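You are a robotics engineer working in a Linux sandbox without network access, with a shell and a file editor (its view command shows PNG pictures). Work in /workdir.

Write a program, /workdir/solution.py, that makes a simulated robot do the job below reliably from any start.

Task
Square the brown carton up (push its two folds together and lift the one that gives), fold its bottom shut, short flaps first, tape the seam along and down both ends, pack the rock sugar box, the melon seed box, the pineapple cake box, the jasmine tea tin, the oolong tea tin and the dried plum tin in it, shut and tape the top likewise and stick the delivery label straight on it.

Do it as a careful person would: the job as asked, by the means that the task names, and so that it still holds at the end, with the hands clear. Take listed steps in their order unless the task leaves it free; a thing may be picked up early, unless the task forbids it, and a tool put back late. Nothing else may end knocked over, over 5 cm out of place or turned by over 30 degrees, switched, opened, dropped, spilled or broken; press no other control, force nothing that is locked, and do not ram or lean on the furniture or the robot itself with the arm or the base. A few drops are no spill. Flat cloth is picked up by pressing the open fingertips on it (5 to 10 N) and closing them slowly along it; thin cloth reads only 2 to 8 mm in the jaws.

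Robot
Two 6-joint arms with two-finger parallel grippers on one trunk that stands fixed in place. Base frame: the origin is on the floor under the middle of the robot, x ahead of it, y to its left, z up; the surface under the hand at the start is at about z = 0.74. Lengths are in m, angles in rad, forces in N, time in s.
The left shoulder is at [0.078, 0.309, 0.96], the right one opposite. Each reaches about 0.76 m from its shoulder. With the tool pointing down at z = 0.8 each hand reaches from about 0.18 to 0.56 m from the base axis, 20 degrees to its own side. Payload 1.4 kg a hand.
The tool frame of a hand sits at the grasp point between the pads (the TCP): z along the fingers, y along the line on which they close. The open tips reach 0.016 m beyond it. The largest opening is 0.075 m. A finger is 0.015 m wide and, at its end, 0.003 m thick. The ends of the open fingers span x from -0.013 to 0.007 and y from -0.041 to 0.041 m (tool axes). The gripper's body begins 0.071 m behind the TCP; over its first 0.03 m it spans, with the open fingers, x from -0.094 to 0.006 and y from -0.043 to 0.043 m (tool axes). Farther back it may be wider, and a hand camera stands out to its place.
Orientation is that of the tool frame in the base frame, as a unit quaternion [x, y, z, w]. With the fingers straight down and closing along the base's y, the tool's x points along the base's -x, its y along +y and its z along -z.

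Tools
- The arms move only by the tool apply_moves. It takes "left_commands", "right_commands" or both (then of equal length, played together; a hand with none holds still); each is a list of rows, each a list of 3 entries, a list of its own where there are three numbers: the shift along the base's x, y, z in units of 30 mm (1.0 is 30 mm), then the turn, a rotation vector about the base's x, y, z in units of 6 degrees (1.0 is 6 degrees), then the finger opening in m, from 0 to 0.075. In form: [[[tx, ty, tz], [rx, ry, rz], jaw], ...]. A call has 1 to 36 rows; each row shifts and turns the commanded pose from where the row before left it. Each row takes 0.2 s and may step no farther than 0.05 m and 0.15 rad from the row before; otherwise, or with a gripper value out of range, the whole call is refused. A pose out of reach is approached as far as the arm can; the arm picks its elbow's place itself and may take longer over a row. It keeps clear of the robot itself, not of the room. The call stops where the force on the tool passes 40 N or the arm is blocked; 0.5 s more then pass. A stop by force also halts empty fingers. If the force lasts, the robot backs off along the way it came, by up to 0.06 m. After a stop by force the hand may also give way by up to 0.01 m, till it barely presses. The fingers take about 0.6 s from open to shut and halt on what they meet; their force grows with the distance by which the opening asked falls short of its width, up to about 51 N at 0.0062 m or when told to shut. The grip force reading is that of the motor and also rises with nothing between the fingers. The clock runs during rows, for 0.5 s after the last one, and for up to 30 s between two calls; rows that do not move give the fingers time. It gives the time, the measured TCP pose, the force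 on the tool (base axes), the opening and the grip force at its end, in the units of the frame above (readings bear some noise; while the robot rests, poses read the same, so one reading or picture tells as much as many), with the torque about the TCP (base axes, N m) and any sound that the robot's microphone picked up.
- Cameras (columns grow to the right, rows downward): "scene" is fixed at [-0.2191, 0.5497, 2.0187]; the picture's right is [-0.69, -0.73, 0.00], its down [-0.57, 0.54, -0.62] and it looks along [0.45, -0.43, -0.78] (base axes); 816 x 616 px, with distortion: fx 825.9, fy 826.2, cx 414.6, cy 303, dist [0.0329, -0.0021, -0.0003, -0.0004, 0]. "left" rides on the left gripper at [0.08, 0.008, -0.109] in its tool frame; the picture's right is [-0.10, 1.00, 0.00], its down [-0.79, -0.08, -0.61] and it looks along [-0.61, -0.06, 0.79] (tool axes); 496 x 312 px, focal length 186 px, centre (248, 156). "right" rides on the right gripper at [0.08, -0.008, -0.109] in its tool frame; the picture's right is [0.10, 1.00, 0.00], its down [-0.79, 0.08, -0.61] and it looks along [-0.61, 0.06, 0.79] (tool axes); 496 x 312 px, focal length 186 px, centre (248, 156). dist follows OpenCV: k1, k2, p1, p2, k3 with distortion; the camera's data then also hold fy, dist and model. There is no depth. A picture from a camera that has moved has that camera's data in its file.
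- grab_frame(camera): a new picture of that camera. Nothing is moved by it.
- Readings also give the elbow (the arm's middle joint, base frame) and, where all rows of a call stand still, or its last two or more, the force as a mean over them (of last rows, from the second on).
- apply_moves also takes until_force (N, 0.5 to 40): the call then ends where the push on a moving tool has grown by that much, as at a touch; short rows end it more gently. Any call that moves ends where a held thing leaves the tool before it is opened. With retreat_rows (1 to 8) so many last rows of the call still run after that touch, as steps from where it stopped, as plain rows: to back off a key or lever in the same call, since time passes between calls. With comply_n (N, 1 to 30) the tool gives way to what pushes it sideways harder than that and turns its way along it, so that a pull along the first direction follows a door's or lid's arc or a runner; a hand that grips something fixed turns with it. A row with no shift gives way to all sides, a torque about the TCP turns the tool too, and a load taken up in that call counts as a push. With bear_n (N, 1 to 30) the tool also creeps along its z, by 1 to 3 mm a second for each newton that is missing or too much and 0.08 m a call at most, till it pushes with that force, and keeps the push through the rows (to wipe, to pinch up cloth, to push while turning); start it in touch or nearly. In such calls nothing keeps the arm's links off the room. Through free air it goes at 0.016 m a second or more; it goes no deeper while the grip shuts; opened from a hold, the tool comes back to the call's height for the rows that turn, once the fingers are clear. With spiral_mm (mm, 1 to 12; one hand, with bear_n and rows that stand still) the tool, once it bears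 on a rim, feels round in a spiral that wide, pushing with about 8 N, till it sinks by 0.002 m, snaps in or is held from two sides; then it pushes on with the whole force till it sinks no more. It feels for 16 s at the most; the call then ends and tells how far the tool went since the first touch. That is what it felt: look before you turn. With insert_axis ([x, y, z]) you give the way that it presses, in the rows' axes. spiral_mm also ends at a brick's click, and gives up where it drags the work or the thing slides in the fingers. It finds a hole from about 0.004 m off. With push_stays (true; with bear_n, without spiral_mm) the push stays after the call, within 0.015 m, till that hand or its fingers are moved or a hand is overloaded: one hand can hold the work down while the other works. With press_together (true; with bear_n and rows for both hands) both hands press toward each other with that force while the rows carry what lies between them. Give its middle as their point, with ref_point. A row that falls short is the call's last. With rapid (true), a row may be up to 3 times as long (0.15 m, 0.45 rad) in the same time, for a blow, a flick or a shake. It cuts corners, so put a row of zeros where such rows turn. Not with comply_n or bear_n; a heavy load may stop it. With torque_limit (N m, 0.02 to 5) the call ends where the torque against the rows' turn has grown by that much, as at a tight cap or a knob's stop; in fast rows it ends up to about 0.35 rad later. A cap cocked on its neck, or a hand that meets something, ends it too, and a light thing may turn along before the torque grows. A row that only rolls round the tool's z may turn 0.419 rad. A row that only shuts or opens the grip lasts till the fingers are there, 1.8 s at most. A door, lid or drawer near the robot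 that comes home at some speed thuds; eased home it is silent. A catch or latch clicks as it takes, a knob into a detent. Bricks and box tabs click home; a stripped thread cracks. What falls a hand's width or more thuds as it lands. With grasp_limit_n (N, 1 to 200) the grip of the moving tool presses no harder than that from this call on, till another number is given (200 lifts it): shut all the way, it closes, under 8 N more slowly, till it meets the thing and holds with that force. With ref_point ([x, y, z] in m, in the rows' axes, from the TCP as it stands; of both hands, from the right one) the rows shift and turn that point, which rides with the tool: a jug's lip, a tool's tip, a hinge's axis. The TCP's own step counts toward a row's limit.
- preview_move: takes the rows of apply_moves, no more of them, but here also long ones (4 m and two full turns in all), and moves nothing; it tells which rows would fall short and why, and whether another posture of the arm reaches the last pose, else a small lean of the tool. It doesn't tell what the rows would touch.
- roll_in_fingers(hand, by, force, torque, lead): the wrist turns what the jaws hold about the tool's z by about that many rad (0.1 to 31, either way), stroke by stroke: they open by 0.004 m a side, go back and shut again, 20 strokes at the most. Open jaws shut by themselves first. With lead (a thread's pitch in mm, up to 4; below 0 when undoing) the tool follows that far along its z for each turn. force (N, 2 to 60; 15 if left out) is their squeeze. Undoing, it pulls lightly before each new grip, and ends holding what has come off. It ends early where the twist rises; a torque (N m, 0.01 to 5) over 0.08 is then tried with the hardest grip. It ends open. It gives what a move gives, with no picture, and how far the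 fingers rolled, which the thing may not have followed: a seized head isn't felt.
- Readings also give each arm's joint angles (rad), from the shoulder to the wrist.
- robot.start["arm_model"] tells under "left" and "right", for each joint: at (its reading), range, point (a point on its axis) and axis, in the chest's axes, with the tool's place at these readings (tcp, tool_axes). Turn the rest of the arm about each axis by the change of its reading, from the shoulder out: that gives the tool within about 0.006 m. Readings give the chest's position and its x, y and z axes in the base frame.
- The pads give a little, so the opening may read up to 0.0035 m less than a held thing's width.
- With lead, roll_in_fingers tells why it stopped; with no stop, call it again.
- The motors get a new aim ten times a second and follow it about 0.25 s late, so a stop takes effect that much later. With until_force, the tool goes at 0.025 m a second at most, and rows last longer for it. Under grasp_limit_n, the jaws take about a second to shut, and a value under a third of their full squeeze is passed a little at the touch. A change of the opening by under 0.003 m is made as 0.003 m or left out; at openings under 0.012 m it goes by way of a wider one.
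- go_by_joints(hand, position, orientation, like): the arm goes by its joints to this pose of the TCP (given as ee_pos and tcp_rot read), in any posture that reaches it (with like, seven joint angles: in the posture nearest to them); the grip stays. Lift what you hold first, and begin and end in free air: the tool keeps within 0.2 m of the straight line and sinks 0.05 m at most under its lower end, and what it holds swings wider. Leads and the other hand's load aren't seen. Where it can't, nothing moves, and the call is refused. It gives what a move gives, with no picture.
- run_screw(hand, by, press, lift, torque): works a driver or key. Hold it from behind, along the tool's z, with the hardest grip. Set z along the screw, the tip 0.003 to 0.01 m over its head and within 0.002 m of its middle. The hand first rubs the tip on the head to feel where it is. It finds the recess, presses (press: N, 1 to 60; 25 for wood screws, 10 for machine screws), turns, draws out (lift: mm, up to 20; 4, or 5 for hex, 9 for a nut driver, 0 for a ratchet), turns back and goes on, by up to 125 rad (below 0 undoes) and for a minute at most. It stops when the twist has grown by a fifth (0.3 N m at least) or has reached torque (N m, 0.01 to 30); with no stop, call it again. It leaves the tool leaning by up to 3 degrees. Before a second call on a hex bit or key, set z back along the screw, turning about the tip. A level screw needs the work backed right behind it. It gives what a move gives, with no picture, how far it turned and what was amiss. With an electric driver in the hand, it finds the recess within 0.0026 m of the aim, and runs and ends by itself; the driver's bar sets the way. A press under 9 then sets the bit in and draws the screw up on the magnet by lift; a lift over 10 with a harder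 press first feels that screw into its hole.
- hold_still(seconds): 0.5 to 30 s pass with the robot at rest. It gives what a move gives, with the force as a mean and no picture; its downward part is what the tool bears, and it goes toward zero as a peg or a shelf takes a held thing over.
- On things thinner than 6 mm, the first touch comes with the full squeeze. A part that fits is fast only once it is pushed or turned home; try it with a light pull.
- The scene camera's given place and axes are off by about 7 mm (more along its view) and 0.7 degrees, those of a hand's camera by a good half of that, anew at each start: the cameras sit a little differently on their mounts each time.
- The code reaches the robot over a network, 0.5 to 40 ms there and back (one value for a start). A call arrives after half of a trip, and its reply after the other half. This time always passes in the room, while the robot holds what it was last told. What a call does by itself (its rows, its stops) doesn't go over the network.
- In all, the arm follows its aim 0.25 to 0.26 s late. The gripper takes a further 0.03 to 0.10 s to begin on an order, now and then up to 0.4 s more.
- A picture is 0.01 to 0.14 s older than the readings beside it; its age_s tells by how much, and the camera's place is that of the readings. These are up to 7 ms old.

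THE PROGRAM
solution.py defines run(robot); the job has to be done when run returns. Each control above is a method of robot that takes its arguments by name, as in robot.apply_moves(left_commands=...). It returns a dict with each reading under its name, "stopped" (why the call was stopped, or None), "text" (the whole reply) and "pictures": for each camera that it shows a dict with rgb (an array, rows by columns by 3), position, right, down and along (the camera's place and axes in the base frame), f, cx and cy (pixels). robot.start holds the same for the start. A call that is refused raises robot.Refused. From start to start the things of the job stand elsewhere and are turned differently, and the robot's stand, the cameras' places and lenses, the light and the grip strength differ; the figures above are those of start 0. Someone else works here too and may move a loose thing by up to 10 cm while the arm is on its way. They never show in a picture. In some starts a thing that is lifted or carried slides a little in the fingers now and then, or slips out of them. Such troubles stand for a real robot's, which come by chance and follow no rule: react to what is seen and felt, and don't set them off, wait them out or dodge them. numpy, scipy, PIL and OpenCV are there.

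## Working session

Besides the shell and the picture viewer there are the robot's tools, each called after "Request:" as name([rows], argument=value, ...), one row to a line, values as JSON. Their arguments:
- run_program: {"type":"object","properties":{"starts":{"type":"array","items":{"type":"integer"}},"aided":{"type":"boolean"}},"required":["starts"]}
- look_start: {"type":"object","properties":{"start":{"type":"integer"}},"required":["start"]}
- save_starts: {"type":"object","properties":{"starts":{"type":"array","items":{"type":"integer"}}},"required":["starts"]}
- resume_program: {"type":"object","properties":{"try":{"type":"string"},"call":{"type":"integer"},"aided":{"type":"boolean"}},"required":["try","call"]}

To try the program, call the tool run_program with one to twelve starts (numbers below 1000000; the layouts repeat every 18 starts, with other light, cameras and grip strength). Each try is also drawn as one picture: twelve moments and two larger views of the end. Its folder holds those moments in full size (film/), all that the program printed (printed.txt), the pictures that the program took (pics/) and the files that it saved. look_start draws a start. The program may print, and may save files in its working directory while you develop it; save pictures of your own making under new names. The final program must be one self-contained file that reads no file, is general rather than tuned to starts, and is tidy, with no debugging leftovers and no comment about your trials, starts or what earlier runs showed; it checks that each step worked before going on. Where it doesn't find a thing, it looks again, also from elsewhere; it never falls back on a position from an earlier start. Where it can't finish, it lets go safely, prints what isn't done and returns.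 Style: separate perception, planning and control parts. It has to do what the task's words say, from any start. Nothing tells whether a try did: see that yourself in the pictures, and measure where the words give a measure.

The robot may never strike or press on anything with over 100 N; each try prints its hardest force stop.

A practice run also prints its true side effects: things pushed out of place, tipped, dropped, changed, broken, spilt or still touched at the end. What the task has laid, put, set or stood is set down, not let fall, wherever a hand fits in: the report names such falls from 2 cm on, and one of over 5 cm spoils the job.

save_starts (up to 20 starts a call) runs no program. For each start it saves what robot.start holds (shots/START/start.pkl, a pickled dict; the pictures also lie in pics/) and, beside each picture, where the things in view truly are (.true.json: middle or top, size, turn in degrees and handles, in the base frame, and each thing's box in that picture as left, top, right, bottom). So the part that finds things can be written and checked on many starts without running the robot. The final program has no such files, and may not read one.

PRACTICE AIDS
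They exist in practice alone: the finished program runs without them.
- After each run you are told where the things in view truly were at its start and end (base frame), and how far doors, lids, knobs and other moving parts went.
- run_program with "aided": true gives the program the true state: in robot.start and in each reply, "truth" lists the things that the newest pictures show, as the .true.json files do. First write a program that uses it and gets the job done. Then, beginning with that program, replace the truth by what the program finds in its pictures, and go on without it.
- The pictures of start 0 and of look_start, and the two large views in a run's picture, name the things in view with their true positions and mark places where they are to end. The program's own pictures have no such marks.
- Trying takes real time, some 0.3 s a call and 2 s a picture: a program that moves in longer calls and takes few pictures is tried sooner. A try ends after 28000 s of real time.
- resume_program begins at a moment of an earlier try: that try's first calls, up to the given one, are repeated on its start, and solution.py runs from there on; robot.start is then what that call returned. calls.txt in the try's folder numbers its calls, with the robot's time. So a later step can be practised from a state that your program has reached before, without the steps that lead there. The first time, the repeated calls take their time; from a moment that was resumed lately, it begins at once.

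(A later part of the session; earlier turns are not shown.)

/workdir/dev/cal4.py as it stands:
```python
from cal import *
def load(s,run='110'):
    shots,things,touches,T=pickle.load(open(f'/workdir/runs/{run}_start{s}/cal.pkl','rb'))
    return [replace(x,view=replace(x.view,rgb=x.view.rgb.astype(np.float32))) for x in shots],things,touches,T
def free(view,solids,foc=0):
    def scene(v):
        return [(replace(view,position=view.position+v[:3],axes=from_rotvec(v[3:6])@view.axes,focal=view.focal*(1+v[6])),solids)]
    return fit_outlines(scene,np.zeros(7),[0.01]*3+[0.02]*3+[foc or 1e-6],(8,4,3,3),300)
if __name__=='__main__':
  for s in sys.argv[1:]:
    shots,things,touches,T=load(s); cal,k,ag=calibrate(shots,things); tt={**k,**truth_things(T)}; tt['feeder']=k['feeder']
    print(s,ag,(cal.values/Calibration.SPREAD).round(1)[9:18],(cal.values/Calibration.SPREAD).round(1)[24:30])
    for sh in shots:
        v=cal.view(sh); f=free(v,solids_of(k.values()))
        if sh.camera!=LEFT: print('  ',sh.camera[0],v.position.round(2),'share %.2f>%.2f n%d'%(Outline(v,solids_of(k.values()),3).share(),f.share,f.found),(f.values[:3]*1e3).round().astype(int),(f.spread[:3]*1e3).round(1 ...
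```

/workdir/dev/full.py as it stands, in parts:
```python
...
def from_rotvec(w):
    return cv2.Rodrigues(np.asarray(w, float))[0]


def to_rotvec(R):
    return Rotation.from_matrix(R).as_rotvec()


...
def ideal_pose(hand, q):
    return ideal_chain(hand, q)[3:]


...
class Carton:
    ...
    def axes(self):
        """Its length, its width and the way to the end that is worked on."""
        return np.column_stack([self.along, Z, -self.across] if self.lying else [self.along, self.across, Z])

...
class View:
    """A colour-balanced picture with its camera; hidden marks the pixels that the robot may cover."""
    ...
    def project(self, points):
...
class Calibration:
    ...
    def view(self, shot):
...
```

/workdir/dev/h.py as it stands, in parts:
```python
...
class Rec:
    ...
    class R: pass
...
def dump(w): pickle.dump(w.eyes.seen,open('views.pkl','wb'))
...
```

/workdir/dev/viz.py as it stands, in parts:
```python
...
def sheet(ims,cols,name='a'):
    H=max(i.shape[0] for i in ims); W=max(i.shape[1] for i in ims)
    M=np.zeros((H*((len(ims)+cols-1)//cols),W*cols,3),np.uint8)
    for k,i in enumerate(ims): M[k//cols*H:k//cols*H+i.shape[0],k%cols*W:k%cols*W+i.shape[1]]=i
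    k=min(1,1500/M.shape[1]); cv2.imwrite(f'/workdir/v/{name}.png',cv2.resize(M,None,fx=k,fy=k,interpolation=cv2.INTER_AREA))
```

```bash
cd /workdir && cat dev/cal5.py; cat dev/drv.py; sed -n 1,200p src/g_control.py
```

```text
from cal4 import *
G=dict(tilt=[0.015]*2,gain=[0.015]*6,foc=[0.02],sag=[0.7]*3,link=[0.004]*4,j5=[0.02,0.02])
def pose(hand,q,v,x):
    s=SIDE[hand]; g=lambda k:x.get(k,np.zeros(len(G[k])))
    def raw(q):
        sg=sag(q); sg[1:4]*=1+g('sag'); pitch=q[1]+q[2]+q[3]-np.pi/2
        sg[4]+=g('j5')[0]*np.cos(q[4])*np.sin(pitch); sg[5]+=g('j5')[1]*np.sin(q[5])*np.cos(pitch)
        qq=q+v[:6]+sg+g('gain')*(q-vec(0,.5,1.5,1,1.57,0)); pl,ax,F,p,R=ideal_chain(hand,qq); l=g('link')
        p=p+l[0]*unit(pl[2]-pl[1])+l[1]*F[:,0]+l[2]*unit(pl[4]-pl[3])+l[3]*ax[1]
        E=from_rotvec(vec(*g('tilt'),0)); return arm_base(hand)+E@(p-arm_base(hand)),E@R
    m=vec(0.38,0.15*s,0.82); sh=m+v[6:9]-raw(ideal_joints(hand,m,aim(0,90))[0])[0]
    p,R=raw(q); return p+sh,R
def run(s,groups,use_touch=True):
    shots,things,touches,T=load(s); cal,k,ag=calibrate(shots,things); tt={**k,**truth_things(T)}
    tt={n:replace(t,place=tt[n].place,yaw=t.yaw+wrap(tt[n].yaw-t.yaw,180)) if n!='feeder' else t for n,t in k.items()}
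    solids=solids_of(tt.values()); outl={}
    for i,sh in enumerate(shots):
        v=cal.view(sh); f=free(v,solids); v=replace(v,position=v.position+f.values[:3],axes=from_rotvec(f.values[3:6])@v.axes); outl[i]=Outline(v,solids,3)
    for gs in groups:
      out=f'{s} {"+".join(gs):10}'
      for hand in SIDE:
        idx=[i for i,sh in enumerate(shots) if sh.camera==hand]
        sp=np.concatenate([Calibration.SPREAD[:9],Calibration.SPREAD[18:24],[.004,.004,1.5],[0.001,0.001,.5]*2]+[G[g] for g in gs])
        def ex(v):
            x={}; i=24
            for g in gs: x[g]=v[i:i+len(G[g])]; i+=len(G[g])
            return x
        def scene(v):
            x=ex(v); o=[]; t2=dict(tt)
            for j,n in enumerate(('feeder','gun','carton')): t2[n]=placed(tt[n],vec(*tt[n].place[:2],tt[n].yaw)+v[15+3*j:18+3*j])
            so=solids_of(t2.values())
            for i in idx:
                sh=shots[i]; w=sh.view; e=v[9:15]; (p0,R0),(p,R)=ideal_pose(hand,sh.joints),pose(hand,sh.joints,v,x)
                o.append((replace(w,position=p+R@R0.T@(w.position+w.axes@e[:3]-p0),axes=R@R0.T@w.axes@from_rotvec(e[3:]),focal=w.focal*(1+x.get('foc',[0])[0])),so))
            return o
        miss=lambda v:[(lowest_of_tips(*pose(hand,q,v,ex(v)))-TABLE+TOUCH_GIVE)/0.0008 for h,q in touches if h==hand]
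        f=fit_outlines(scene,0*sp,sp,(40,6,3,3),0,[outl[i] for i in idx],miss if use_touch else lambda v:())
        z=f.values/sp; out+=f' | {f.found:5.0f} pri{(z**2).sum():3.0f} t{np.round(np.array(miss(f.values))*.8).astype(int)} m{(f.values[9:12]*1e3).round().astype(int)} '+(str(z[24:].round(1)) if len(gs)<3 else '')
      print(' '.join(out.split()),flush=True)
if __name__=='__main__':
    groups=[g.split('+') if g!='-' else [] for g in sys.argv[1].split(',')]
    def one(s): run(s,groups)
    multiprocessing.Pool(2).map(one,sys.argv[2:],1)
"""drive the job's steps with checkpoints"""
from h import *
from cal import errs
def tstate(w):
    t=w.arms.robot.T; c=t.get('brown carton')
    if not c: return ''
    g=lambda n:t.get('brown carton '+n,{}).get('now',-1)
    return f"{np.round(np.array(c['centre'])*1e3).astype(int)} y{c['yaw']:.0f} t{c['tilt']} sh{g('left wall'):.0f} "+' '.join(e[0].upper()+''.join(f" {g(s+' '+e+' flap'):.0f}" for s in('left','right','front','back')) for e in('bottom','top'))
def belief(c):
    return f"{np.round(c.wall(NEAR)[0]*1e3).astype(int) if isinstance(c,Carton) else np.round((c.place-0.075*heading(c.yaw))*1e3).astype(int)} y{c.yaw:.0f} sh{c.shear:.0f} "+(' '.join(f'{v:.0f}' for v in c.flaps.values()) if isinstance(c,Carton) else '')
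def instrument(w,verbose):
    perform,inspect=w.perform,w.inspect
    def p(legs,name='carton'):
        at=[0,legs[0]]
        def each():
            for i,leg in enumerate(legs):
                at[:]=i,leg; yield leg
                if verbose and leg.speed and (verbose>1 or leg.after or leg.sound or leg.feels): print('  ',i,tstate(w),*[f"{h[0]} e{((w.arms.pose(h)[0]-c[-1].p)*1e3).round().astype(int)} F{w.arms.force(h).round().astype(int)}" for h,c in leg.chains.items()])
        try: perform(each(),name)
        except Trouble: i,leg=at; print('   at leg',i,'of',len(legs),tstate(w),*[((w.arms.pose(h)[0]-c[-1].p)*1e3).round() for h,c in leg.chains.items()],*[w.arms.width(h) for h in leg.chains]); raise
    def ins(*a,**k):
        c=inspect(*a,**k)
        if verbose: print('   saw',belief(c),'| true',tstate(w))
        return c
    w.perform,w.inspect=p,ins
    cal=full.calibrate
    def c(shots,things,touches=()):
        r=cal(shots,things,touches)
        if touches:
            f=lambda arm:np.round([1e3*(lowest_of_tips(*arm[h].pose(q))-TABLE) for h,q in touches],1)
            print('   touches',''.join(h[0] for h,q in touches),f(w.arms.arm),'->',f(r[0].arm),'\n   before',errs(things,w.arms.robot.T))
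            pickle.dump(([replace(s,view=replace(s.view,rgb=s.view.rgb.astype(np.float16))) for s in shots],things,touches,w.arms.robot.T),open('cal.pkl','wb'))
        return r
    full.calibrate=c
def save(w,name):
    keep={k:w.__dict__.pop(k) for k in ('perform','inspect','recover')}
    import io,contextlib
    with contextlib.redirect_stdout(io.StringIO()): wsave(w,name)
    w.__dict__.update(keep)
ALL='survey square_up stand_up fold_short_flaps tape turn_over pack fold_short_flaps tape put_gun_home stick_label let_go'.split()
def where(e): return ' < '.join(f'{f.name}:{f.lineno}' for f in traceback.extract_tb(e.__traceback__)[:0:-1] if 'full' in f.filename and f.name not in ('attempt','_play','follow','_call'))
def drive(robot,steps,start=None,verbose=1,tries=1,quiet=False):
    """steps: a list, or the index in ALL to go on from. Checkpoints are named by index then."""
    import contextlib
    if start and '{s}' in start: start=start.format(s=__import__('os').getcwd().split('start')[-1])
    w=wload(robot,start) if start else Job(Rec(robot)); watch(w); instrument(w,verbose)
    todo=[(str(i),s) for i,s in enumerate(ALL)][steps:] if isinstance(steps,int) else [((s if isinstance(s,str) else s.__name__).replace(' ','_'),s) for s in steps]
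    log=open('log.txt','w',buffering=1) if quiet else sys.stdout; end='DONE'; again=[]
    recover=w.recover
    def rec():
        again.append(w.arms.robot.n); print('   recover at call',w.arms.robot.n,tstate(w)); recover()
    w.recover=rec
    with contextlib.redirect_stdout(log):
      try:
        for name,step in todo:
            t0=time.process_time()
            if isinstance(step,str): n,*a=step.split(); w.attempt(getattr(w,n),*a,tries=tries)
            else: step(w,w.arms)
            save(w,name)
            print(name,step if isinstance(step,str) else '','call',w.arms.robot.n,f'cpu {time.process_time()-t0:.0f}',errs(w.things,w.arms.robot.T) if step=='survey' else tstate(w))
      except Trouble as e: end=f'TROUBLE in {name} {e} | {where(e)} call {w.arms.robot.n}'; save(w,'trouble')
      except Exception: end=''.join(traceback.format_exc().splitlines(True)[-4:])[-500:]+f' call {w.arms.robot.n}'; save(w,'trouble')
      finally: dump(w)
      if quiet: print(end)
    print(end,'recovered at',again)
# ======================================================================================
# Control
# ======================================================================================

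class Slipped(Trouble):
    """A held thing has left the fingers."""


class Arms:
    """Moves the two arms through waypoints and keeps the newest readings."""

    def __init__(self, robot):
        self.robot = robot
        self.reply = robot.start
        self.arm = {hand: Arm(hand) for hand in SIDE}
        self.load = {hand: None for hand in SIDE}
        self.command = {hand: (*self.read_pose(hand), self.width(hand)) for hand in SIDE}
        self.sounds = []

    # ---- readings

    def read_pose(self, hand):
        return vec(*self.reply[hand + '_ee_pos']), Rotation.from_quat(self.reply[hand + '_tcp_rot']).as_matrix()

    def pose(self, hand):
        return self.arm[hand].pose(self.joints(hand))

    def tip(self, hand):
        p, R = self.pose(hand)
        return p + R @ TIP

    def joints(self, hand):
        return np.delete(vec(*self.reply[hand + '_joint angles']), 2)

    def width(self, hand):
        return self.reply[hand + '_width']

    def force(self, hand):
        """The force that the tool exerts, beyond carrying its load."""
        felt = vec(*self.reply.get(hand + '_mean force', self.reply[hand + '_ft_force']))
        return -felt - (self.load[hand].weight * Z if self.load[hand] else 0)

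    def balls(self, hand):
        return self.arm[hand].balls(self.joints(hand), self.width(hand), self.load[hand])

    def here(self, hand, **changes):
        return replace(Waypoint(*self.pose(hand), self.command[hand][2]), **changes)

    def picture(self, camera):
        reply = self.robot.grab_frame(camera=camera)
        self.reply = {**self.reply, **reply}
        return reply['pictures'][camera]

    def heard(self, sound):
        """Whether this sound came since the last time of asking."""
        found = any(sound in line for line in self.sounds)
        self.sounds = [line for line in self.sounds if sound not in line]
        return found

    # ---- rows

    def _call(self, method, **arguments):
        try:
            self.reply = getattr(self.robot, method)(**arguments)
        except self.robot.Refused as refusal:
            raise Trouble(f'move refused: {refusal}') from None
        self.sounds += [line for line in self.reply['text'].split('\n') if 'heard' in line]
        return self.reply

    def _play(self, paths):
        """Send commanded poses (p, R, jaw), one a row; the shorter path waits at its end."""
        length = max(map(len, paths.values()))
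        paths = {hand: path + path[-1:] * (length - len(path)) for hand, path in paths.items()}
        for first in range(0, length, 36):
            commands = {}
            for hand, path in paths.items():
                part = [self.command[hand]] + path[first:first + 36]
                commands[hand + '_commands'] = [
                    [((b[0] - a[0]) / 0.03).tolist(), (np.degrees(to_rotvec(b[1] @ a[1].T)) / 6).tolist(),
                     float(np.clip(b[2], 0, OPEN))] for a, b in zip(part, part[1:])]
            reply = self._call('apply_moves', **commands)
            for hand, path in paths.items():
                self.command[hand] = path[min(first + 36, length) - 1]
            if reply['stopped'] or 'out of reach' in reply['text']:
                for hand in SIDE if reply['stopped'] else paths:
                    self.command[hand] = (*self.read_pose(hand), self.command[hand][2])
                why = reply['stopped'] or next(line for line in reply['text'].split('\n') if 'out of reach' in line)
                raise (Slipped if 'left the tool' in why else Trouble)(why.split(';')[0])

    def _command_for(self, hand, waypoint):
        q, room = self.arm[hand].aims(waypoint, self.load[hand])
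        if room < -0.08:
            raise Trouble(f'a pose is out of reach of the {hand} arm')
        return (*ideal_pose(hand, np.clip(q, JOINT_MIN + 0.01, JOINT_MAX - 0.01)), waypoint.jaw)

    @staticmethod
    def _rows_needed(a, b, speed):
        return max(norm(b[0] - a[0]) / min(0.2 * speed, 0.045),
                   norm(to_rotvec(b[1] @ a[1].T)) / min(0.8 * speed, 0.135))

    # ---- moves

    def follow(self, speed=0.1, rows=1, **chains):
        """Take one hand, or both in step, along straight lines through their waypoints."""
        last = dict(self.command)
        paths = {hand: [] for hand in chains}
        for i in range(max(map(len, chains.values()))):
            goals = {hand: self._command_for(hand, chain[min(i, len(chain) - 1)]) for hand, chain in chains.items()}
            count = max(rows, *(math.ceil(self._rows_needed(last[hand], goals[hand], speed)) for hand in chains))
            for hand, (p, R, jaw) in goals.items():
                p0, R0, jaw0 = last[hand]
                w = to_rotvec(R @ R0.T)
                paths[hand] += [(p0 + (p - p0) * t, from_rotvec(w * t) @ R0, jaw)
                                for t in np.arange(1, count + 1) / count]
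                last[hand] = (p, R, jaw)
        self._play(paths)

    def go(self, hand, *waypoints, speed=0.1, rows=1):
        self.follow(speed, rows, **{hand: waypoints})

    def by_joints(self, hand, postures, jaw, speed=0.22):
        """Move through joint postures, evenly in the joints between them."""
        path, last = [], self.command[hand]
        for a, b in zip(postures, postures[1:]):
            t = 0.0
            while t < 1:
                step = 1 - t
                while True:
                    command = self._command_for(hand, Waypoint(*self.arm[hand].pose(a + (b - a) * (t + step)), jaw))
                    if self._rows_needed(last, command, speed) <= 1 or step < 1e-3:
                        break
                    step *= 0.8
                path.append(command)
                last, t = command, t + step + 1e-9
        self._play({hand: path})

    def settle(self, goals, level=False):
        """Take out what friction leaves of the hands' errors; hands that slide a thing keep their pressure on it."""
        for _ in range(3 + level):
            shifts = {hand: goal.p - self.pose(hand)[0] for hand, goal in goals.items()}
            spins = {hand: to_rotvec(goal.R @ self.pose(hand)[1].T) for hand, goal in goals.items()}
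            if level:
                spread = unit(goals[LEFT].p - goals[RIGHT].p) if len(goals) == 2 else NONE
                squeeze = sum(SIDE[hand] * shifts[hand] for hand in goals) @ spread / 2 * spread
                shifts = {hand: at_height(shifts[hand] - SIDE[hand] * squeeze, 0) for hand in goals}
                spins = {hand: spins[hand] * Z * (len(goals) == 1) for hand in goals}
            shift, spin = (max(map(norm, errors.values())) for errors in (shifts, spins))
            if shift < 0.002 + 0.001 * level and spin < 0.02 or shift > 0.03 or spin > 0.13:
                return
            self._play({hand: [(self.command[hand][0] + 0.8 * shifts[hand], from_rotvec(0.8 * spins[hand]) @ self.command[hand][1],
                                self.command[hand][2])] for hand in goals})

    def grip(self, hand, jaw, limit=None):
        """Open or shut the fingers where they are; returns the opening reached."""
        if limit is not None:
            self._call('apply_moves', grasp_limit_n=limit,
                       **{hand + '_commands': [[[0, 0, 0], [0, 0, 0], self.command[hand][2]]]})
        self._play({hand: [(*self.command[hand][:2], jaw)] * 3})
        return self.width(hand)

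    def relax(self, *hands):
        """Stop pushing, without moving."""
        self.follow(0.15, 2, **{hand: [self.here(hand)] for hand in hands})

    def wait(self, seconds):
        self._call('hold_still', seconds=seconds)


class Eyes:
    """Takes pictures, balances their colours and marks where the robot stands in them."""

    def __init__(self, arms):
        self.arms = arms
        self.calibration = Calibration()
        self.gains = {camera: [] for camera in (LEFT, RIGHT, SCENE)}

    def adopt(self, calibration):
        self.calibration, self.arms.arm = calibration, calibration.arm

    def shoot(self, camera):
        arms = self.arms
        shot = Shot(camera, View.of(arms.picture(camera)), None if camera == SCENE else arms.joints(camera))
        view = self.calibration.view(shot)
        for hand in SIDE:
            if hand == camera:
                view.hide_own_hand(*arms.pose(hand), arms.width(hand))
            else:
                view.hide_balls(arms.balls(hand))
        for part in (HEAD, MAST, TRUNK):
            view.hide(part.corners(), 4)
        gains = table_gains(view)
        if gains is not None and len(self.gains[camera]) < 9:
            self.gains[camera].append(gains)
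        if self.gains[camera]:
            view.rgb *= np.median(self.gains[camera], axis=0)
        return shot

    def look(self, camera):
        return self.calibration.view(self.shoot(camera))
```

```bash
cd /workdir && cat dev/cal4.py | head -50; cat dev/viz.py | head -40; cat src/a_geometry.py | sed -n 1,125p
```

```text
from cal import *
def load(s,run='110'):
    shots,things,touches,T=pickle.load(open(f'/workdir/runs/{run}_start{s}/cal.pkl','rb'))
    return [replace(x,view=replace(x.view,rgb=x.view.rgb.astype(np.float32))) for x in shots],things,touches,T
def free(view,solids,foc=0):
    def scene(v):
        return [(replace(view,position=view.position+v[:3],axes=from_rotvec(v[3:6])@view.axes,focal=view.focal*(1+v[6])),solids)]
    return fit_outlines(scene,np.zeros(7),[0.01]*3+[0.02]*3+[foc or 1e-6],(8,4,3,3),300)
if __name__=='__main__':
  for s in sys.argv[1:]:
    shots,things,touches,T=load(s); cal,k,ag=calibrate(shots,things); tt={**k,**truth_things(T)}; tt['feeder']=k['feeder']
    print(s,ag,(cal.values/Calibration.SPREAD).round(1)[9:18],(cal.values/Calibration.SPREAD).round(1)[24:30])
    for sh in shots:
        v=cal.view(sh); f=free(v,solids_of(k.values()))
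        if sh.camera!=LEFT: print('  ',sh.camera[0],v.position.round(2),'share %.2f>%.2f n%d'%(Outline(v,solids_of(k.values()),3).share(),f.share,f.found),(f.values[:3]*1e3).round().astype(int),(f.spread[:3]*1e3).round(1),np.degrees(f.values[3:6]).round(1), '' if sh.joints is None else np.degrees(sh.joints).round().astype(int))
from h import *
def draw(view,solids,scale=2,flip=None,reach=3):
    im=np.clip(view.rgb[:,:,::-1]*255,0,255).astype(np.uint8); im[view.hidden>0]//=2
    im=cv2.resize(im,None,fx=scale,fy=scale,interpolation=cv2.INTER_CUBIC)
    if solids:
        o=Outline(view,solids,reach)
        for p,w,of in zip(o.pixels,o.weights,o.offsets):
            s=(w*np.exp(-0.5*(of/1.2)**2)).max()
            cv2.circle(im,tuple(int(round(v)) for v in (p+0.5)*scale-0.5),1,(0,255,0) if s>0.4 else (0,0,255),-1)
    if view.rgb.shape[0]==312 and flip is not False: im=im[::-1,::-1].copy()
    return im
def sheet(ims,cols,name='a'):
    H=max(i.shape[0] for i in ims); W=max(i.shape[1] for i in ims)
    M=np.zeros((H*((len(ims)+cols-1)//cols),W*cols,3),np.uint8)
    for k,i in enumerate(ims): M[k//cols*H:k//cols*H+i.shape[0],k%cols*W:k%cols*W+i.shape[1]]=i
    k=min(1,1500/M.shape[1]); cv2.imwrite(f'/workdir/v/{name}.png',cv2.resize(M,None,fx=k,fy=k,interpolation=cv2.INTER_AREA))
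"""Set up a carton, tape its bottom, pack six goods, tape its top and label it.

The file has five parts: geometry, models (arm and things), perception, planning and control,
followed by the steps of the job. Lengths are in metres, forces in newtons and angles in degrees,
except joint angles and rotation vectors, which are in radians.
"""
import contextlib
import functools
import heapq
import itertools
import math
from dataclasses import dataclass, field, replace

import cv2
import numpy as np
from scipy.spatial.transform import Rotation

# ======================================================================================
# Geometry
# ======================================================================================

X, Y, Z = np.eye(3)
NONE = np.zeros(3)
TABLE = 0.74


def vec(*values):
    return np.array(values, float)


def norm(v):
    return float(np.linalg.norm(v))


def unit(v):
    return np.asarray(v, float) / norm(v)


def sin(degrees):
    return math.sin(math.radians(degrees))


def cos(degrees):
    return math.cos(math.radians(degrees))


def heading(degrees):
    """Level unit vector at this azimuth."""
    return vec(cos(degrees), sin(degrees), 0)


def azimuth(v):
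    return math.degrees(math.atan2(v[1], v[0]))


def wrap(degrees, period=360):
    return (degrees + period / 2) % period - period / 2


def at_height(p, z):
    return vec(p[0], p[1], z)


def from_rotvec(w):
    return cv2.Rodrigues(np.asarray(w, float))[0]


def to_rotvec(R):
    return Rotation.from_matrix(R).as_rotvec()


def turn(axis, degrees):
    return from_rotvec(unit(axis) * math.radians(degrees))


def frame(z, y):
    """Rotation whose z is given and whose y is as near as can be to the given one."""
    z = unit(z)
    y = unit(y - z * np.dot(y, z))
    return np.column_stack([np.cross(y, z), y, z])


def aim(toward, pitch, roll=0):
    """Tool frame with the fingers toward an azimuth, pitched below the level, closing level."""
    return frame(cos(pitch) * heading(toward) - sin(pitch) * Z, heading(toward + 90)) @ turn(Z, roll)


def box_distance(local, half, is_round):
    """Distance of points from a box or an upright cylinder about the origin; below 0 inside."""
    d = np.abs(local)
    d[..., 0] = np.where(is_round, np.hypot(d[..., 0], d[..., 1]), d[..., 0])
    d[..., 1] *= np.logical_not(is_round)
    d -= half
    return np.linalg.norm(np.maximum(d, 0), axis=-1) + np.minimum(d.max(axis=-1), 0)


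@dataclass
class Block:
    """An oriented box or cylinder: middle, half sizes and axes."""
    middle: np.ndarray
    half: np.ndarray
    axes: np.ndarray
    is_round: bool = False

    def distance(self, points):
        return box_distance((points - self.middle) @ self.axes, self.half, self.is_round)

    def corners(self):
        signs = np.array(list(itertools.product((-1, 1), repeat=3)))
        return self.middle + (signs * self.half) @ self.axes.T

    def rim(self):
        """Points along its edges."""
        if self.is_round:
            return self.middle + np.array([(heading(a) + up * Z) * self.half[[0, 0, 2]]
                                           for a in range(0, 360, 30) for up in (-1, 1)]) @ self.axes.T
        corners = self.corners()
        return np.vstack([np.linspace(corners[i], corners[i | bit], 2 + int(norm(corners[i] - corners[i | bit]) / 0.025))
                          for i in range(8) for bit in (1, 2, 4) if not i & bit])


def standing_block(place, size, yaw=0.0, foot=TABLE):
    return Block(at_height(place, foot + size[2] / 2), np.asarray(size, float) / 2, turn(Z, yaw))
```

```bash
cd /workdir/dev && cat > fing.py <<'EOF'
from cal4 import *
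from viz import sheet
ims=[]
for s,hand,k in ((51,RIGHT,1),(51,LEFT,1),(48,RIGHT,1),(49,RIGHT,3)):
    shots,things,touches,T=load(s)
    sh=[x for x in shots if x.camera==hand][k]; v=sh.view; p,R=ideal_pose(hand,sh.joints)
    print(s,hand,((v.position-p)@R*1e3).round(1),v.focal,v.centre)
    im=cv2.resize(np.clip(v.rgb[:,:,::-1]*255*1.3,0,255).astype(np.uint8),None,fx=4,fy=4,interpolation=cv2.INTER_CUBIC)
    for side in (1,-1):
        for c in v.project(p+(FINGER_CORNERS+OPEN/2*Y)*vec(1,side,1)@R.T): cv2.circle(im,tuple(int(round(x)) for x in (c+0.5)*4-0.5),2,(0,255,0),-1)
    ims.append(im[150*4:312*4,140*4:360*4])
sheet(ims,2)
EOF
export OMP_NUM_THREADS=1; python3 fing.py
```

```text
51 right [  80.6   -7.5 -108.9] [186.4 186.4] [247.5 155.5]
51 left [  80.5    8.8 -108.9] [186.4 186.4] [247.5 155.5]
48 right [  80.2   -8.3 -109.2] [186.4 186.4] [247.5 155.5]
49 right [  80.5   -8.2 -108.9] [186.4 186.4] [247.5 155.5]
```

View /workdir/v/a.png

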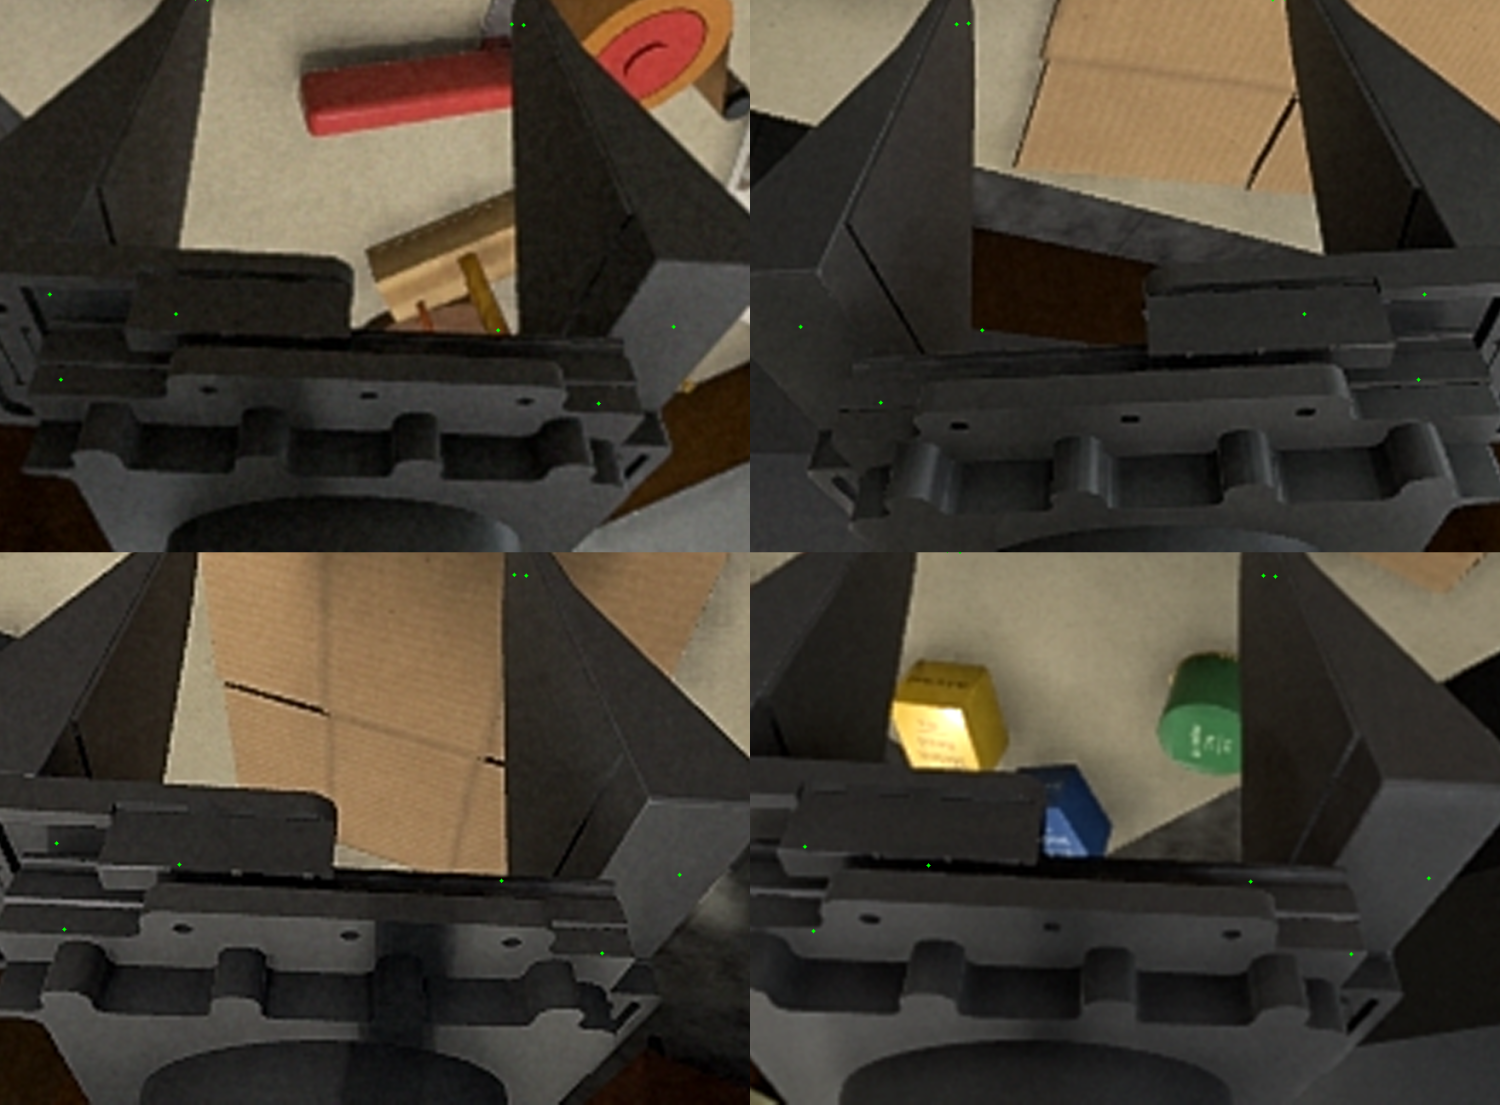

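```bash
cd /workdir/dev && ls ../runs/110_start51/pics | head -8; ls -d ../runs/080_* ../runs/087_* ../runs/096_* ../runs/110_* | wc -l; cat ../runs/110_start51/pics/$(ls ../runs/110_start51/pics | grep right.json | sed -n 3p) | head -c 700; ls ../shots 2>/dev/null | head -30 | tr '\n' ' '; cat > fing.py <<'EOF'
from cal4 import *
from viz import sheet
ims=[]
for s,hand in ((51,RIGHT),(49,LEFT)):
    shots,things,touches,T=load(s)
    S=[x for x in shots if x.camera==hand]; sh=S[0]; v=sh.view; p,R=ideal_pose(hand,sh.joints)
    rgb=np.max([x.view.rgb for x in S],axis=0)
    im=cv2.resize(np.clip(rgb[:,:,::-1]*255*1.3,0,255).astype(np.uint8),None,fx=4,fy=4,interpolation=cv2.INTER_CUBIC)
    for side in (1,-1):
        for c in v.project(p+(FINGER_CORNERS+OPEN/2*Y)*vec(1,side,1)@R.T): cv2.circle(im,tuple(int(round(x)) for x in (c+0.5)*4-0.5),2,(0,255,0),-1)
    ims.append(im[120*4:270*4,70*4:430*4])
sheet(ims,1)
EOF
export OMP_NUM_THREADS=1; python3 fing.py
```

```text
000_left.json
000_left.png
000_right.json
000_right.png
000_scene.json
000_scene.png
003_scene.json
003_scene.png
32
{"position": [0.3944, -0.3245, 0.9899], "right": [0.933, -0.2332, 0.2741], "down": [-0.3563, -0.7062, 0.6119], "along": [0.0508, -0.6686, -0.742], "f": 186.4, "cx": 248.0, "cy": 156.0, "age_s": 0.02}0 1 10 11 12 13 14 15 16 17 2 3 4 5 6 7 8 9 
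```

View /workdir/v/a.png

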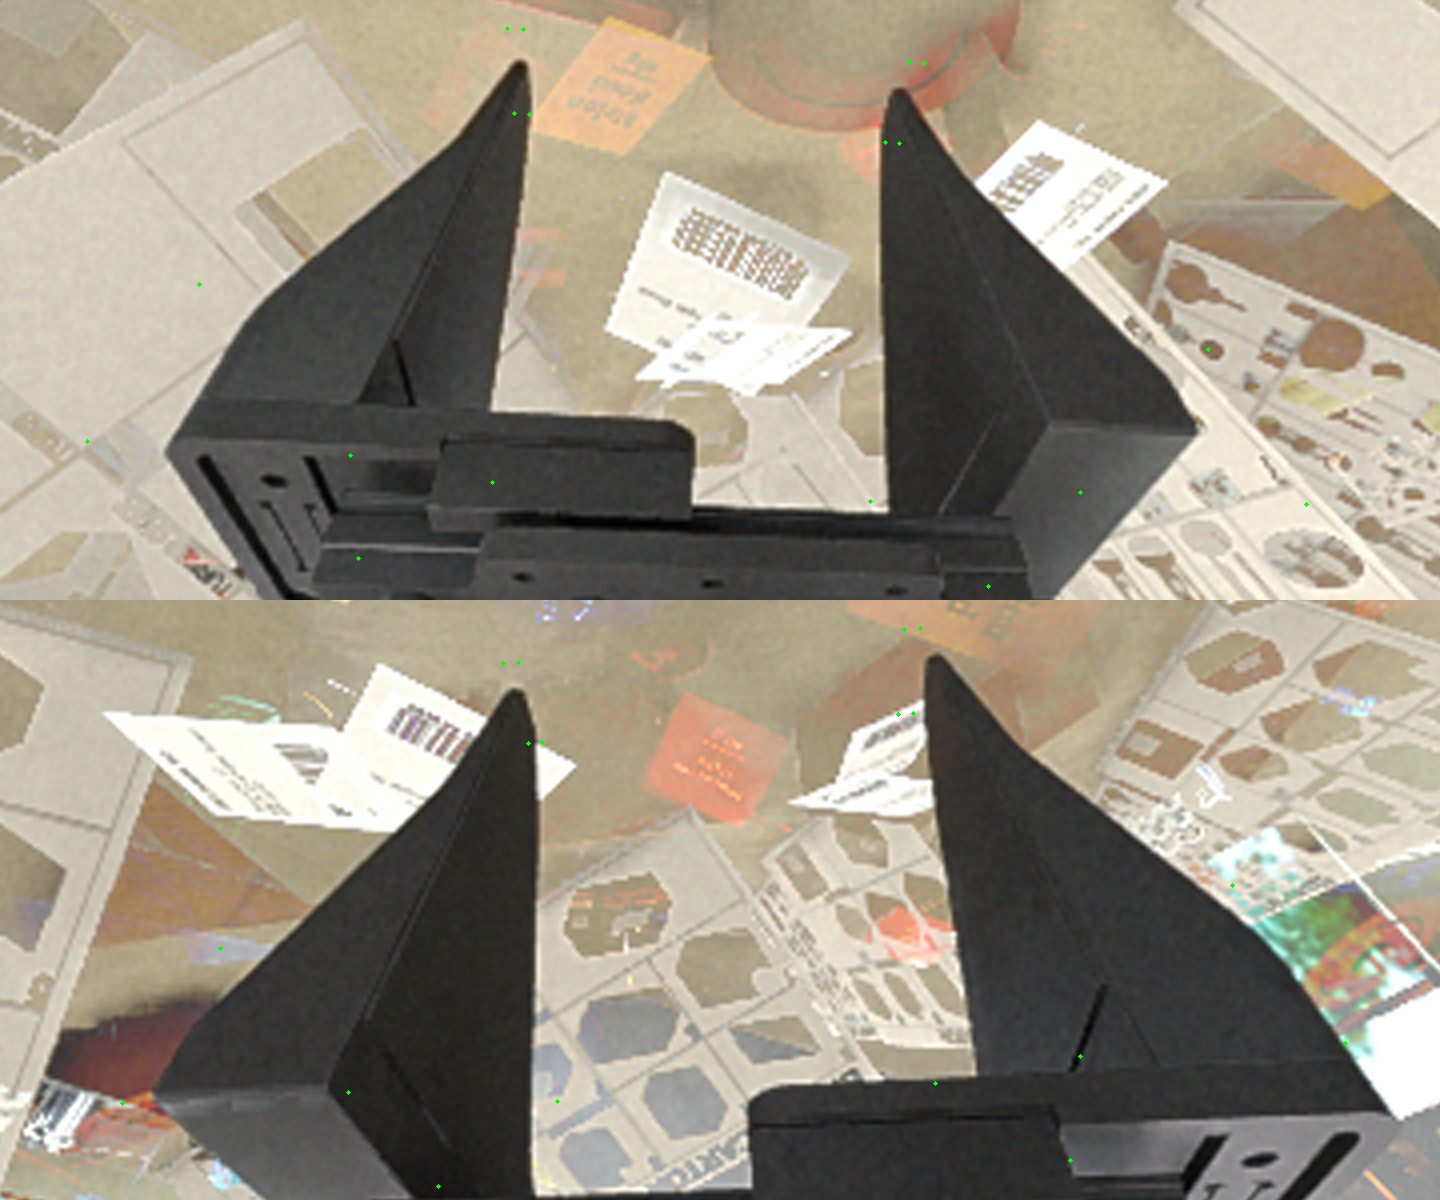

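```bash
cd /workdir/dev && cat > fing2.py <<'EOF'
from cal4 import *
from viz import sheet
import glob,json
from scipy.optimize import least_squares
from scipy.ndimage import map_coordinates
def gather():
    D={}
    for d in sorted(glob.glob('../runs/080_*')+glob.glob('../runs/087_*')+glob.glob('../runs/096_*')+glob.glob('../runs/110_*')):
        for hand in SIDE:
            fs=[f for f in sorted(glob.glob(f'{d}/pics/*_{hand}.png')) if 0<int(f.split('/')[-1][:3])<=33]
            if len(fs)<6: continue
            L=[cv2.imread(f).astype(np.float32)[:,:,1]/255 for f in fs]; f=json.load(open(fs[0][:-3]+'json'))['f']
            D[d.split('start')[-1],hand]=(np.array(L).astype(np.float16),f)
    pickle.dump(D,open('fing.pkl','wb')); return D
if __name__=='__main__':
    D=gather(); print(len(D),{v[1] for v in D.values()})
    ims=[]
    for k,(L,f) in list(D.items())[::4]+list(D.items())[1::8]:
        m=L.astype(np.float32).max(axis=0); ref=np.median(m[60:130,150:350]); 
        ims.append(np.dstack([np.clip(m/ref*200,0,255)]*2+[(m>0.55*ref)*255]).astype(np.uint8)[110:290,80:420])
    sheet(ims,4)
    rel={h:[] for h in SIDE}
    for s in range(48,54):
        for sh in load(s)[0]:
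            if sh.camera!=SCENE: p,R=ideal_pose(sh.camera,sh.joints); rel[sh.camera].append([*((sh.view.position-p)@R),*to_rotvec(R.T@sh.view.axes)])
    for h in SIDE: print(h,np.mean(rel[h],axis=0).round(5),np.std(rel[h],axis=0).round(5))
EOF
export OMP_NUM_THREADS=1; python3 fing2.py
```

```text
31 {186.4}
left [ 0.08   0.008 -0.109 -0.496 -0.547  1.601] [0.001 0.001 0.    0.001 0.001 0.001]
right [ 0.08  -0.008 -0.109 -0.533 -0.484  1.415] [0.001 0.    0.    0.001 0.001 0.001]
```

View /workdir/v/a.png

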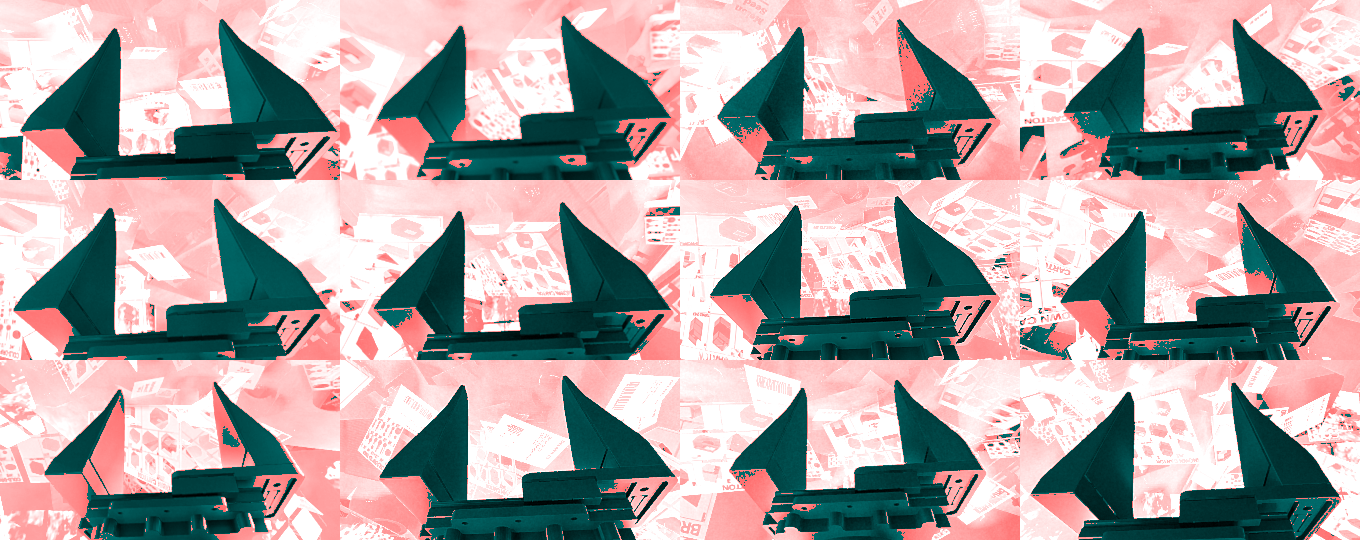

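```bash
cd /workdir/dev && sed -i "s/fs=\[f for f in sorted(glob.glob(f'{d}\/pics\/\*_{hand}.png')) if 0<int(f.split('\/')\[-1\]\[:3\])<=33\]/fs=sorted(glob.glob(f'{d}\/pics\/*_{hand}.png'),key=lambda f:int(f.split('\/')[-1].split('_')[0]))[1:8]/" fing2.py && cat > fing3.py <<'EOF'
from fing2 import *
import os
np.set_printoptions(precision=4,suppress=True,linewidth=160)
D=gather() if 'g' in sys.argv else pickle.load(open('fing.pkl','rb'))
rel={}
for hand in SIDE:
    r=[]
    for s in range(48,54):
        for sh in load(s)[0]:
            if sh.camera==hand: p,R=ideal_pose(hand,sh.joints); r.append(to_rotvec(R.T@sh.view.axes))
    rel[hand]=View(None,vec(0.08,0.008*SIDE[hand],-0.109),from_rotvec(np.mean(r,axis=0)),vec(186.4,186.4),vec(247.5,155.5),np.zeros(5))
def field(L):
    m=L.astype(np.float32).mean(axis=0); ref=np.median(m[60:130,150:350])
    big=cv2.resize(m,None,fx=3,fy=3,interpolation=cv2.INTER_LINEAR); b=(big>0.55*ref).astype(np.uint8)
    f=cv2.distanceTransform(b,cv2.DIST_L2,5)-cv2.distanceTransform(1-b,cv2.DIST_L2,5); f=f-0.5*np.sign(f)
    return cv2.GaussianBlur(f,(0,0),1.5)/3,m/ref
F={k:field(v[0]) for k,v in D.items()}
def cam(hand,e): v=rel[hand]; return replace(v,position=v.position+v.axes@e[:3],axes=v.axes@from_rotvec(e[3:6]))
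# geometry for the left hand (rack on +y)
g0=vec(-0.013,0.002,-0.04,-0.022, -0.004,0.046,-0.008,0.004,0.0575,-0.044, -0.003,0.039,0.016, 0.007,-0.058, -0.08,-0.066, 0.002)
def pts(g,hand):
    P=[]
    for s in (1,-1):
        P+=list(np.linspace(vec(g[0],s*.0375,g[1]),vec(g[2],s*.0375,g[3]),6))
        P+=list(np.linspace(g[4:7]*vec(1,s,1),g[7:10]*vec(1,s,1),6))
        P+=[g[10:13]*vec(1,s,1)]
    P+=[vec(g[13],y,g[14]) for y in np.linspace(0.008,0.028,4)]
    P+=[vec(g[15],y,g[16]) for y in np.linspace(-0.028,-0.008,4)]
    return np.array(P)*vec(1,SIDE[hand],1)
def show(g,E,keys):
    ims=[]
    for k in keys:
        im=cv2.resize(np.clip(F[k][1]*170,0,255).astype(np.uint8),None,fx=2,fy=2,interpolation=cv2.INTER_CUBIC); im=np.dstack([im]*3)
        for c in cam(k[1],E[k]).project(pts(g,k[1])): cv2.circle(im,tuple(int(round(x)) for x in (c+0.5)*2-0.5),2,(0,255,0),-1)
        ims.append(im[120*2:270*2,100*2:400*2])
    sheet(ims,3)
if __name__=='__main__':
    print(len(D)); m=np.mean([F[k][1] if k[1]==LEFT else F[k][1][:,::-1] for k in F],axis=0)
    F['m',LEFT]=(None,m); E={k:np.zeros(6) for k in F}; show(g0,E,[('m',LEFT),('49',LEFT),('51',RIGHT)])
EOF
export OMP_NUM_THREADS=1; python3 fing3.py g
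```

```text
62
```

View /workdir/v/a.png

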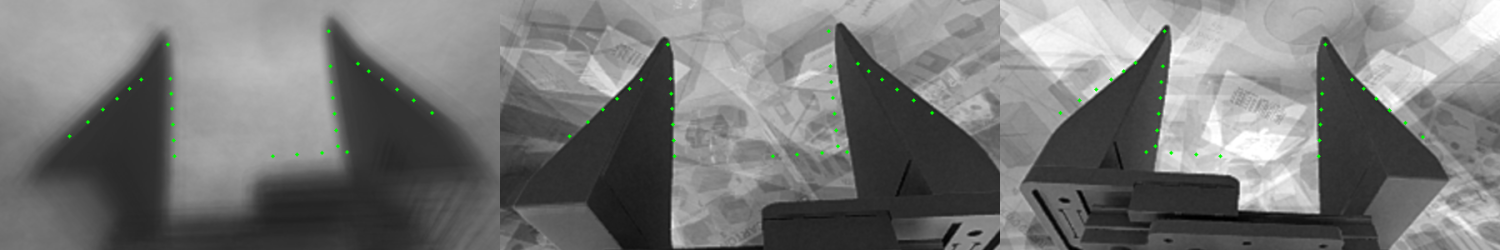

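```bash
cd /workdir/dev && cat > fing4.py <<'EOF'
from fing3 import *
from scipy.sparse import lil_matrix
g0[13:17]=0.007,-0.065,0.001,-0.071; g0[10:13]=0.0,0.039,0.016
SP=vec(.004,.004,.006,.005,.005,.005); keys=list(F)
def res1(k,g,e):
    px=cam(k[1],e).project(pts(g,k[1])); return map_coordinates(F[k][0],((px+0.5)*3-0.5).T[::-1],order=1,mode='nearest')
def rob(r,c): return np.sign(r)*c*np.sqrt(2*np.log1p((r/c)**2/2))
def fit1(k,g):
    best=None
    for d in [NONE]+[s*0.006*a for a in np.eye(3) for s in (1,-1)]:
        z=np.r_[d,0,0,0]/SP
        for c in (6,1.5): z=least_squares(lambda z:np.r_[rob(res1(k,g,z*SP),c)/c,z],z,diff_step=None,method='lm').x
        cost=(rob(res1(k,g,z*SP),1.5)**2).sum()/2.25+z@z
        if best is None or cost<best[0]: best=cost,z
    return best[1]
free=[i for i in range(17) if i not in (1,3,6,9,12)]
g=g0.copy(); Zs=np.array([fit1(k,g) for k in keys]); n=len(pts(g,LEFT)); nf=len(free)
for it,c in enumerate((2,1,0.6)):
    def f(x):
        gg=g0.copy(); gg[free]+=x[:nf]*0.005; Z_=x[nf:].reshape(-1,6)
        return np.concatenate([np.r_[rob(res1(k,gg,z*SP),c)/c,z] for k,z in zip(keys,Z_)]+[x[:nf]*0.3])
    S=lil_matrix((len(keys)*(n+6)+nf,nf+6*len(keys)),dtype=int); S[:,:nf]=1
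    for i in range(len(keys)): S[i*(n+6):(i+1)*(n+6),nf+6*i:nf+6*i+6]=1
    r=least_squares(f,np.r_[(g-g0)[free]/0.005,Zs.ravel()],jac_sparsity=S,max_nfev=40,diff_step=None,tr_options=dict(atol=1e-8,btol=1e-8)); x=r.x
    g=g0.copy(); g[free]+=x[:nf]*0.005; Zs=x[nf:].reshape(-1,6)
    R_=np.array([res1(k,g,z*SP) for k,z in zip(keys,Zs)])
    print(it,r.cost,g,'\n rms',np.median(np.abs(R_)),'sd',(Zs*SP).std(axis=0),'mean',(Zs*SP).mean(axis=0))
    if it<2: Zs=np.array([fit1(k,g) for k in keys])
print(np.median(R_,axis=0).round(1)); print((np.abs(R_)>1).sum(axis=1))
E=dict(zip(keys,Zs*SP)); pickle.dump((g,E),open('fing_fit.pkl','wb'))
worst=[keys[i] for i in np.argsort(-(np.abs(R_)>1).sum(axis=1))[:3]]; show(g,E,[('49',LEFT),('51',RIGHT),('48',RIGHT)]+worst)
for s in range(48,54): print(s,*[(E[str(s),h][:3]*1e3).round(1) for h in SIDE])
EOF
export OMP_NUM_THREADS=1; time python3 fing4.py
```

```text
0 345.1241109069189 [-0.015   0.002  -0.0307 -0.022   0.004   0.0455 -0.008   0.0066  0.0575 -0.044   0.0045  0.0407  0.016   0.001  -0.0607 -0.006  -0.0679  0.002 ] 
 rms 0.29977095 sd [0.0022 0.0023 0.0046 0.001  0.0013 0.0008] mean [-0.0001  0.0004 -0.0001  0.0005 -0.0002  0.0003]
1 591.9971840659276 [-0.0149  0.002  -0.0306 -0.022   0.0041  0.0454 -0.008   0.0067  0.0574 -0.044   0.0046  0.0407  0.016   0.0008 -0.0605 -0.0065 -0.0678  0.002 ] 
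 rms 0.2640621 sd [0.0022 0.0023 0.0047 0.0006 0.0009 0.0008] mean [-0.0002  0.0003 -0.0001 -0.      0.      0.0002]
2 881.6053902421237 [-0.0148  0.002  -0.0307 -0.022   0.0041  0.0454 -0.008   0.0067  0.0574 -0.044   0.0047  0.0406  0.016   0.0007 -0.0605 -0.0068 -0.0677  0.002 ] 
 rms 0.252579 sd [0.0023 0.0023 0.0047 0.0006 0.0009 0.0008] mean [-0.0002  0.0003 -0.0001 -0.0001  0.      0.0003]
[  0.1   0.1   0.1   0.2   0.3   0.4   0.1   0.4   0.3   0.2   0.1  -0.1   0.1   0.   -0.1  -0.2  -0.1  -0.2  -0.2  -0.6  -0.1  -0.1  -0.1  -0.1  -0.1  -0.2
   0.1   0.    0.   -0.7 -12.1  -0.2  -0.   -0.1]
[5 1 3 1 1 1 5 2 5 2 2 2 3 5 2 2 6 2 2 2 3 2 3 3 2 1 7 1 7 2 1 2 3 1 2 1 9 2 2 4 5 2 1 1 3 4 2 6 2 2 3 3 4 2 6 1 1 1 2 1 4 1]
48 [ 4.4 -3.3  6.7] [ 2.7  0.5 -7.4]
49 [-2.2 -3.9  5.7] [ 7.4  5.3 -0.1]
50 [-2.7  2.6 -5. ] [-2.8 -0.6  2.2]
51 [-1.8 -1.5 -3.3] [-0.1 -2.9 -9.4]
52 [-0.4  1.7 -5.1] [-2.8  0.6 -2.2]
53 [-0.5  0.4  1.2] [-0.7 -1.6 -0.7]
real	0m50.465s
user	0m49.921s
sys	0m0.363s
```

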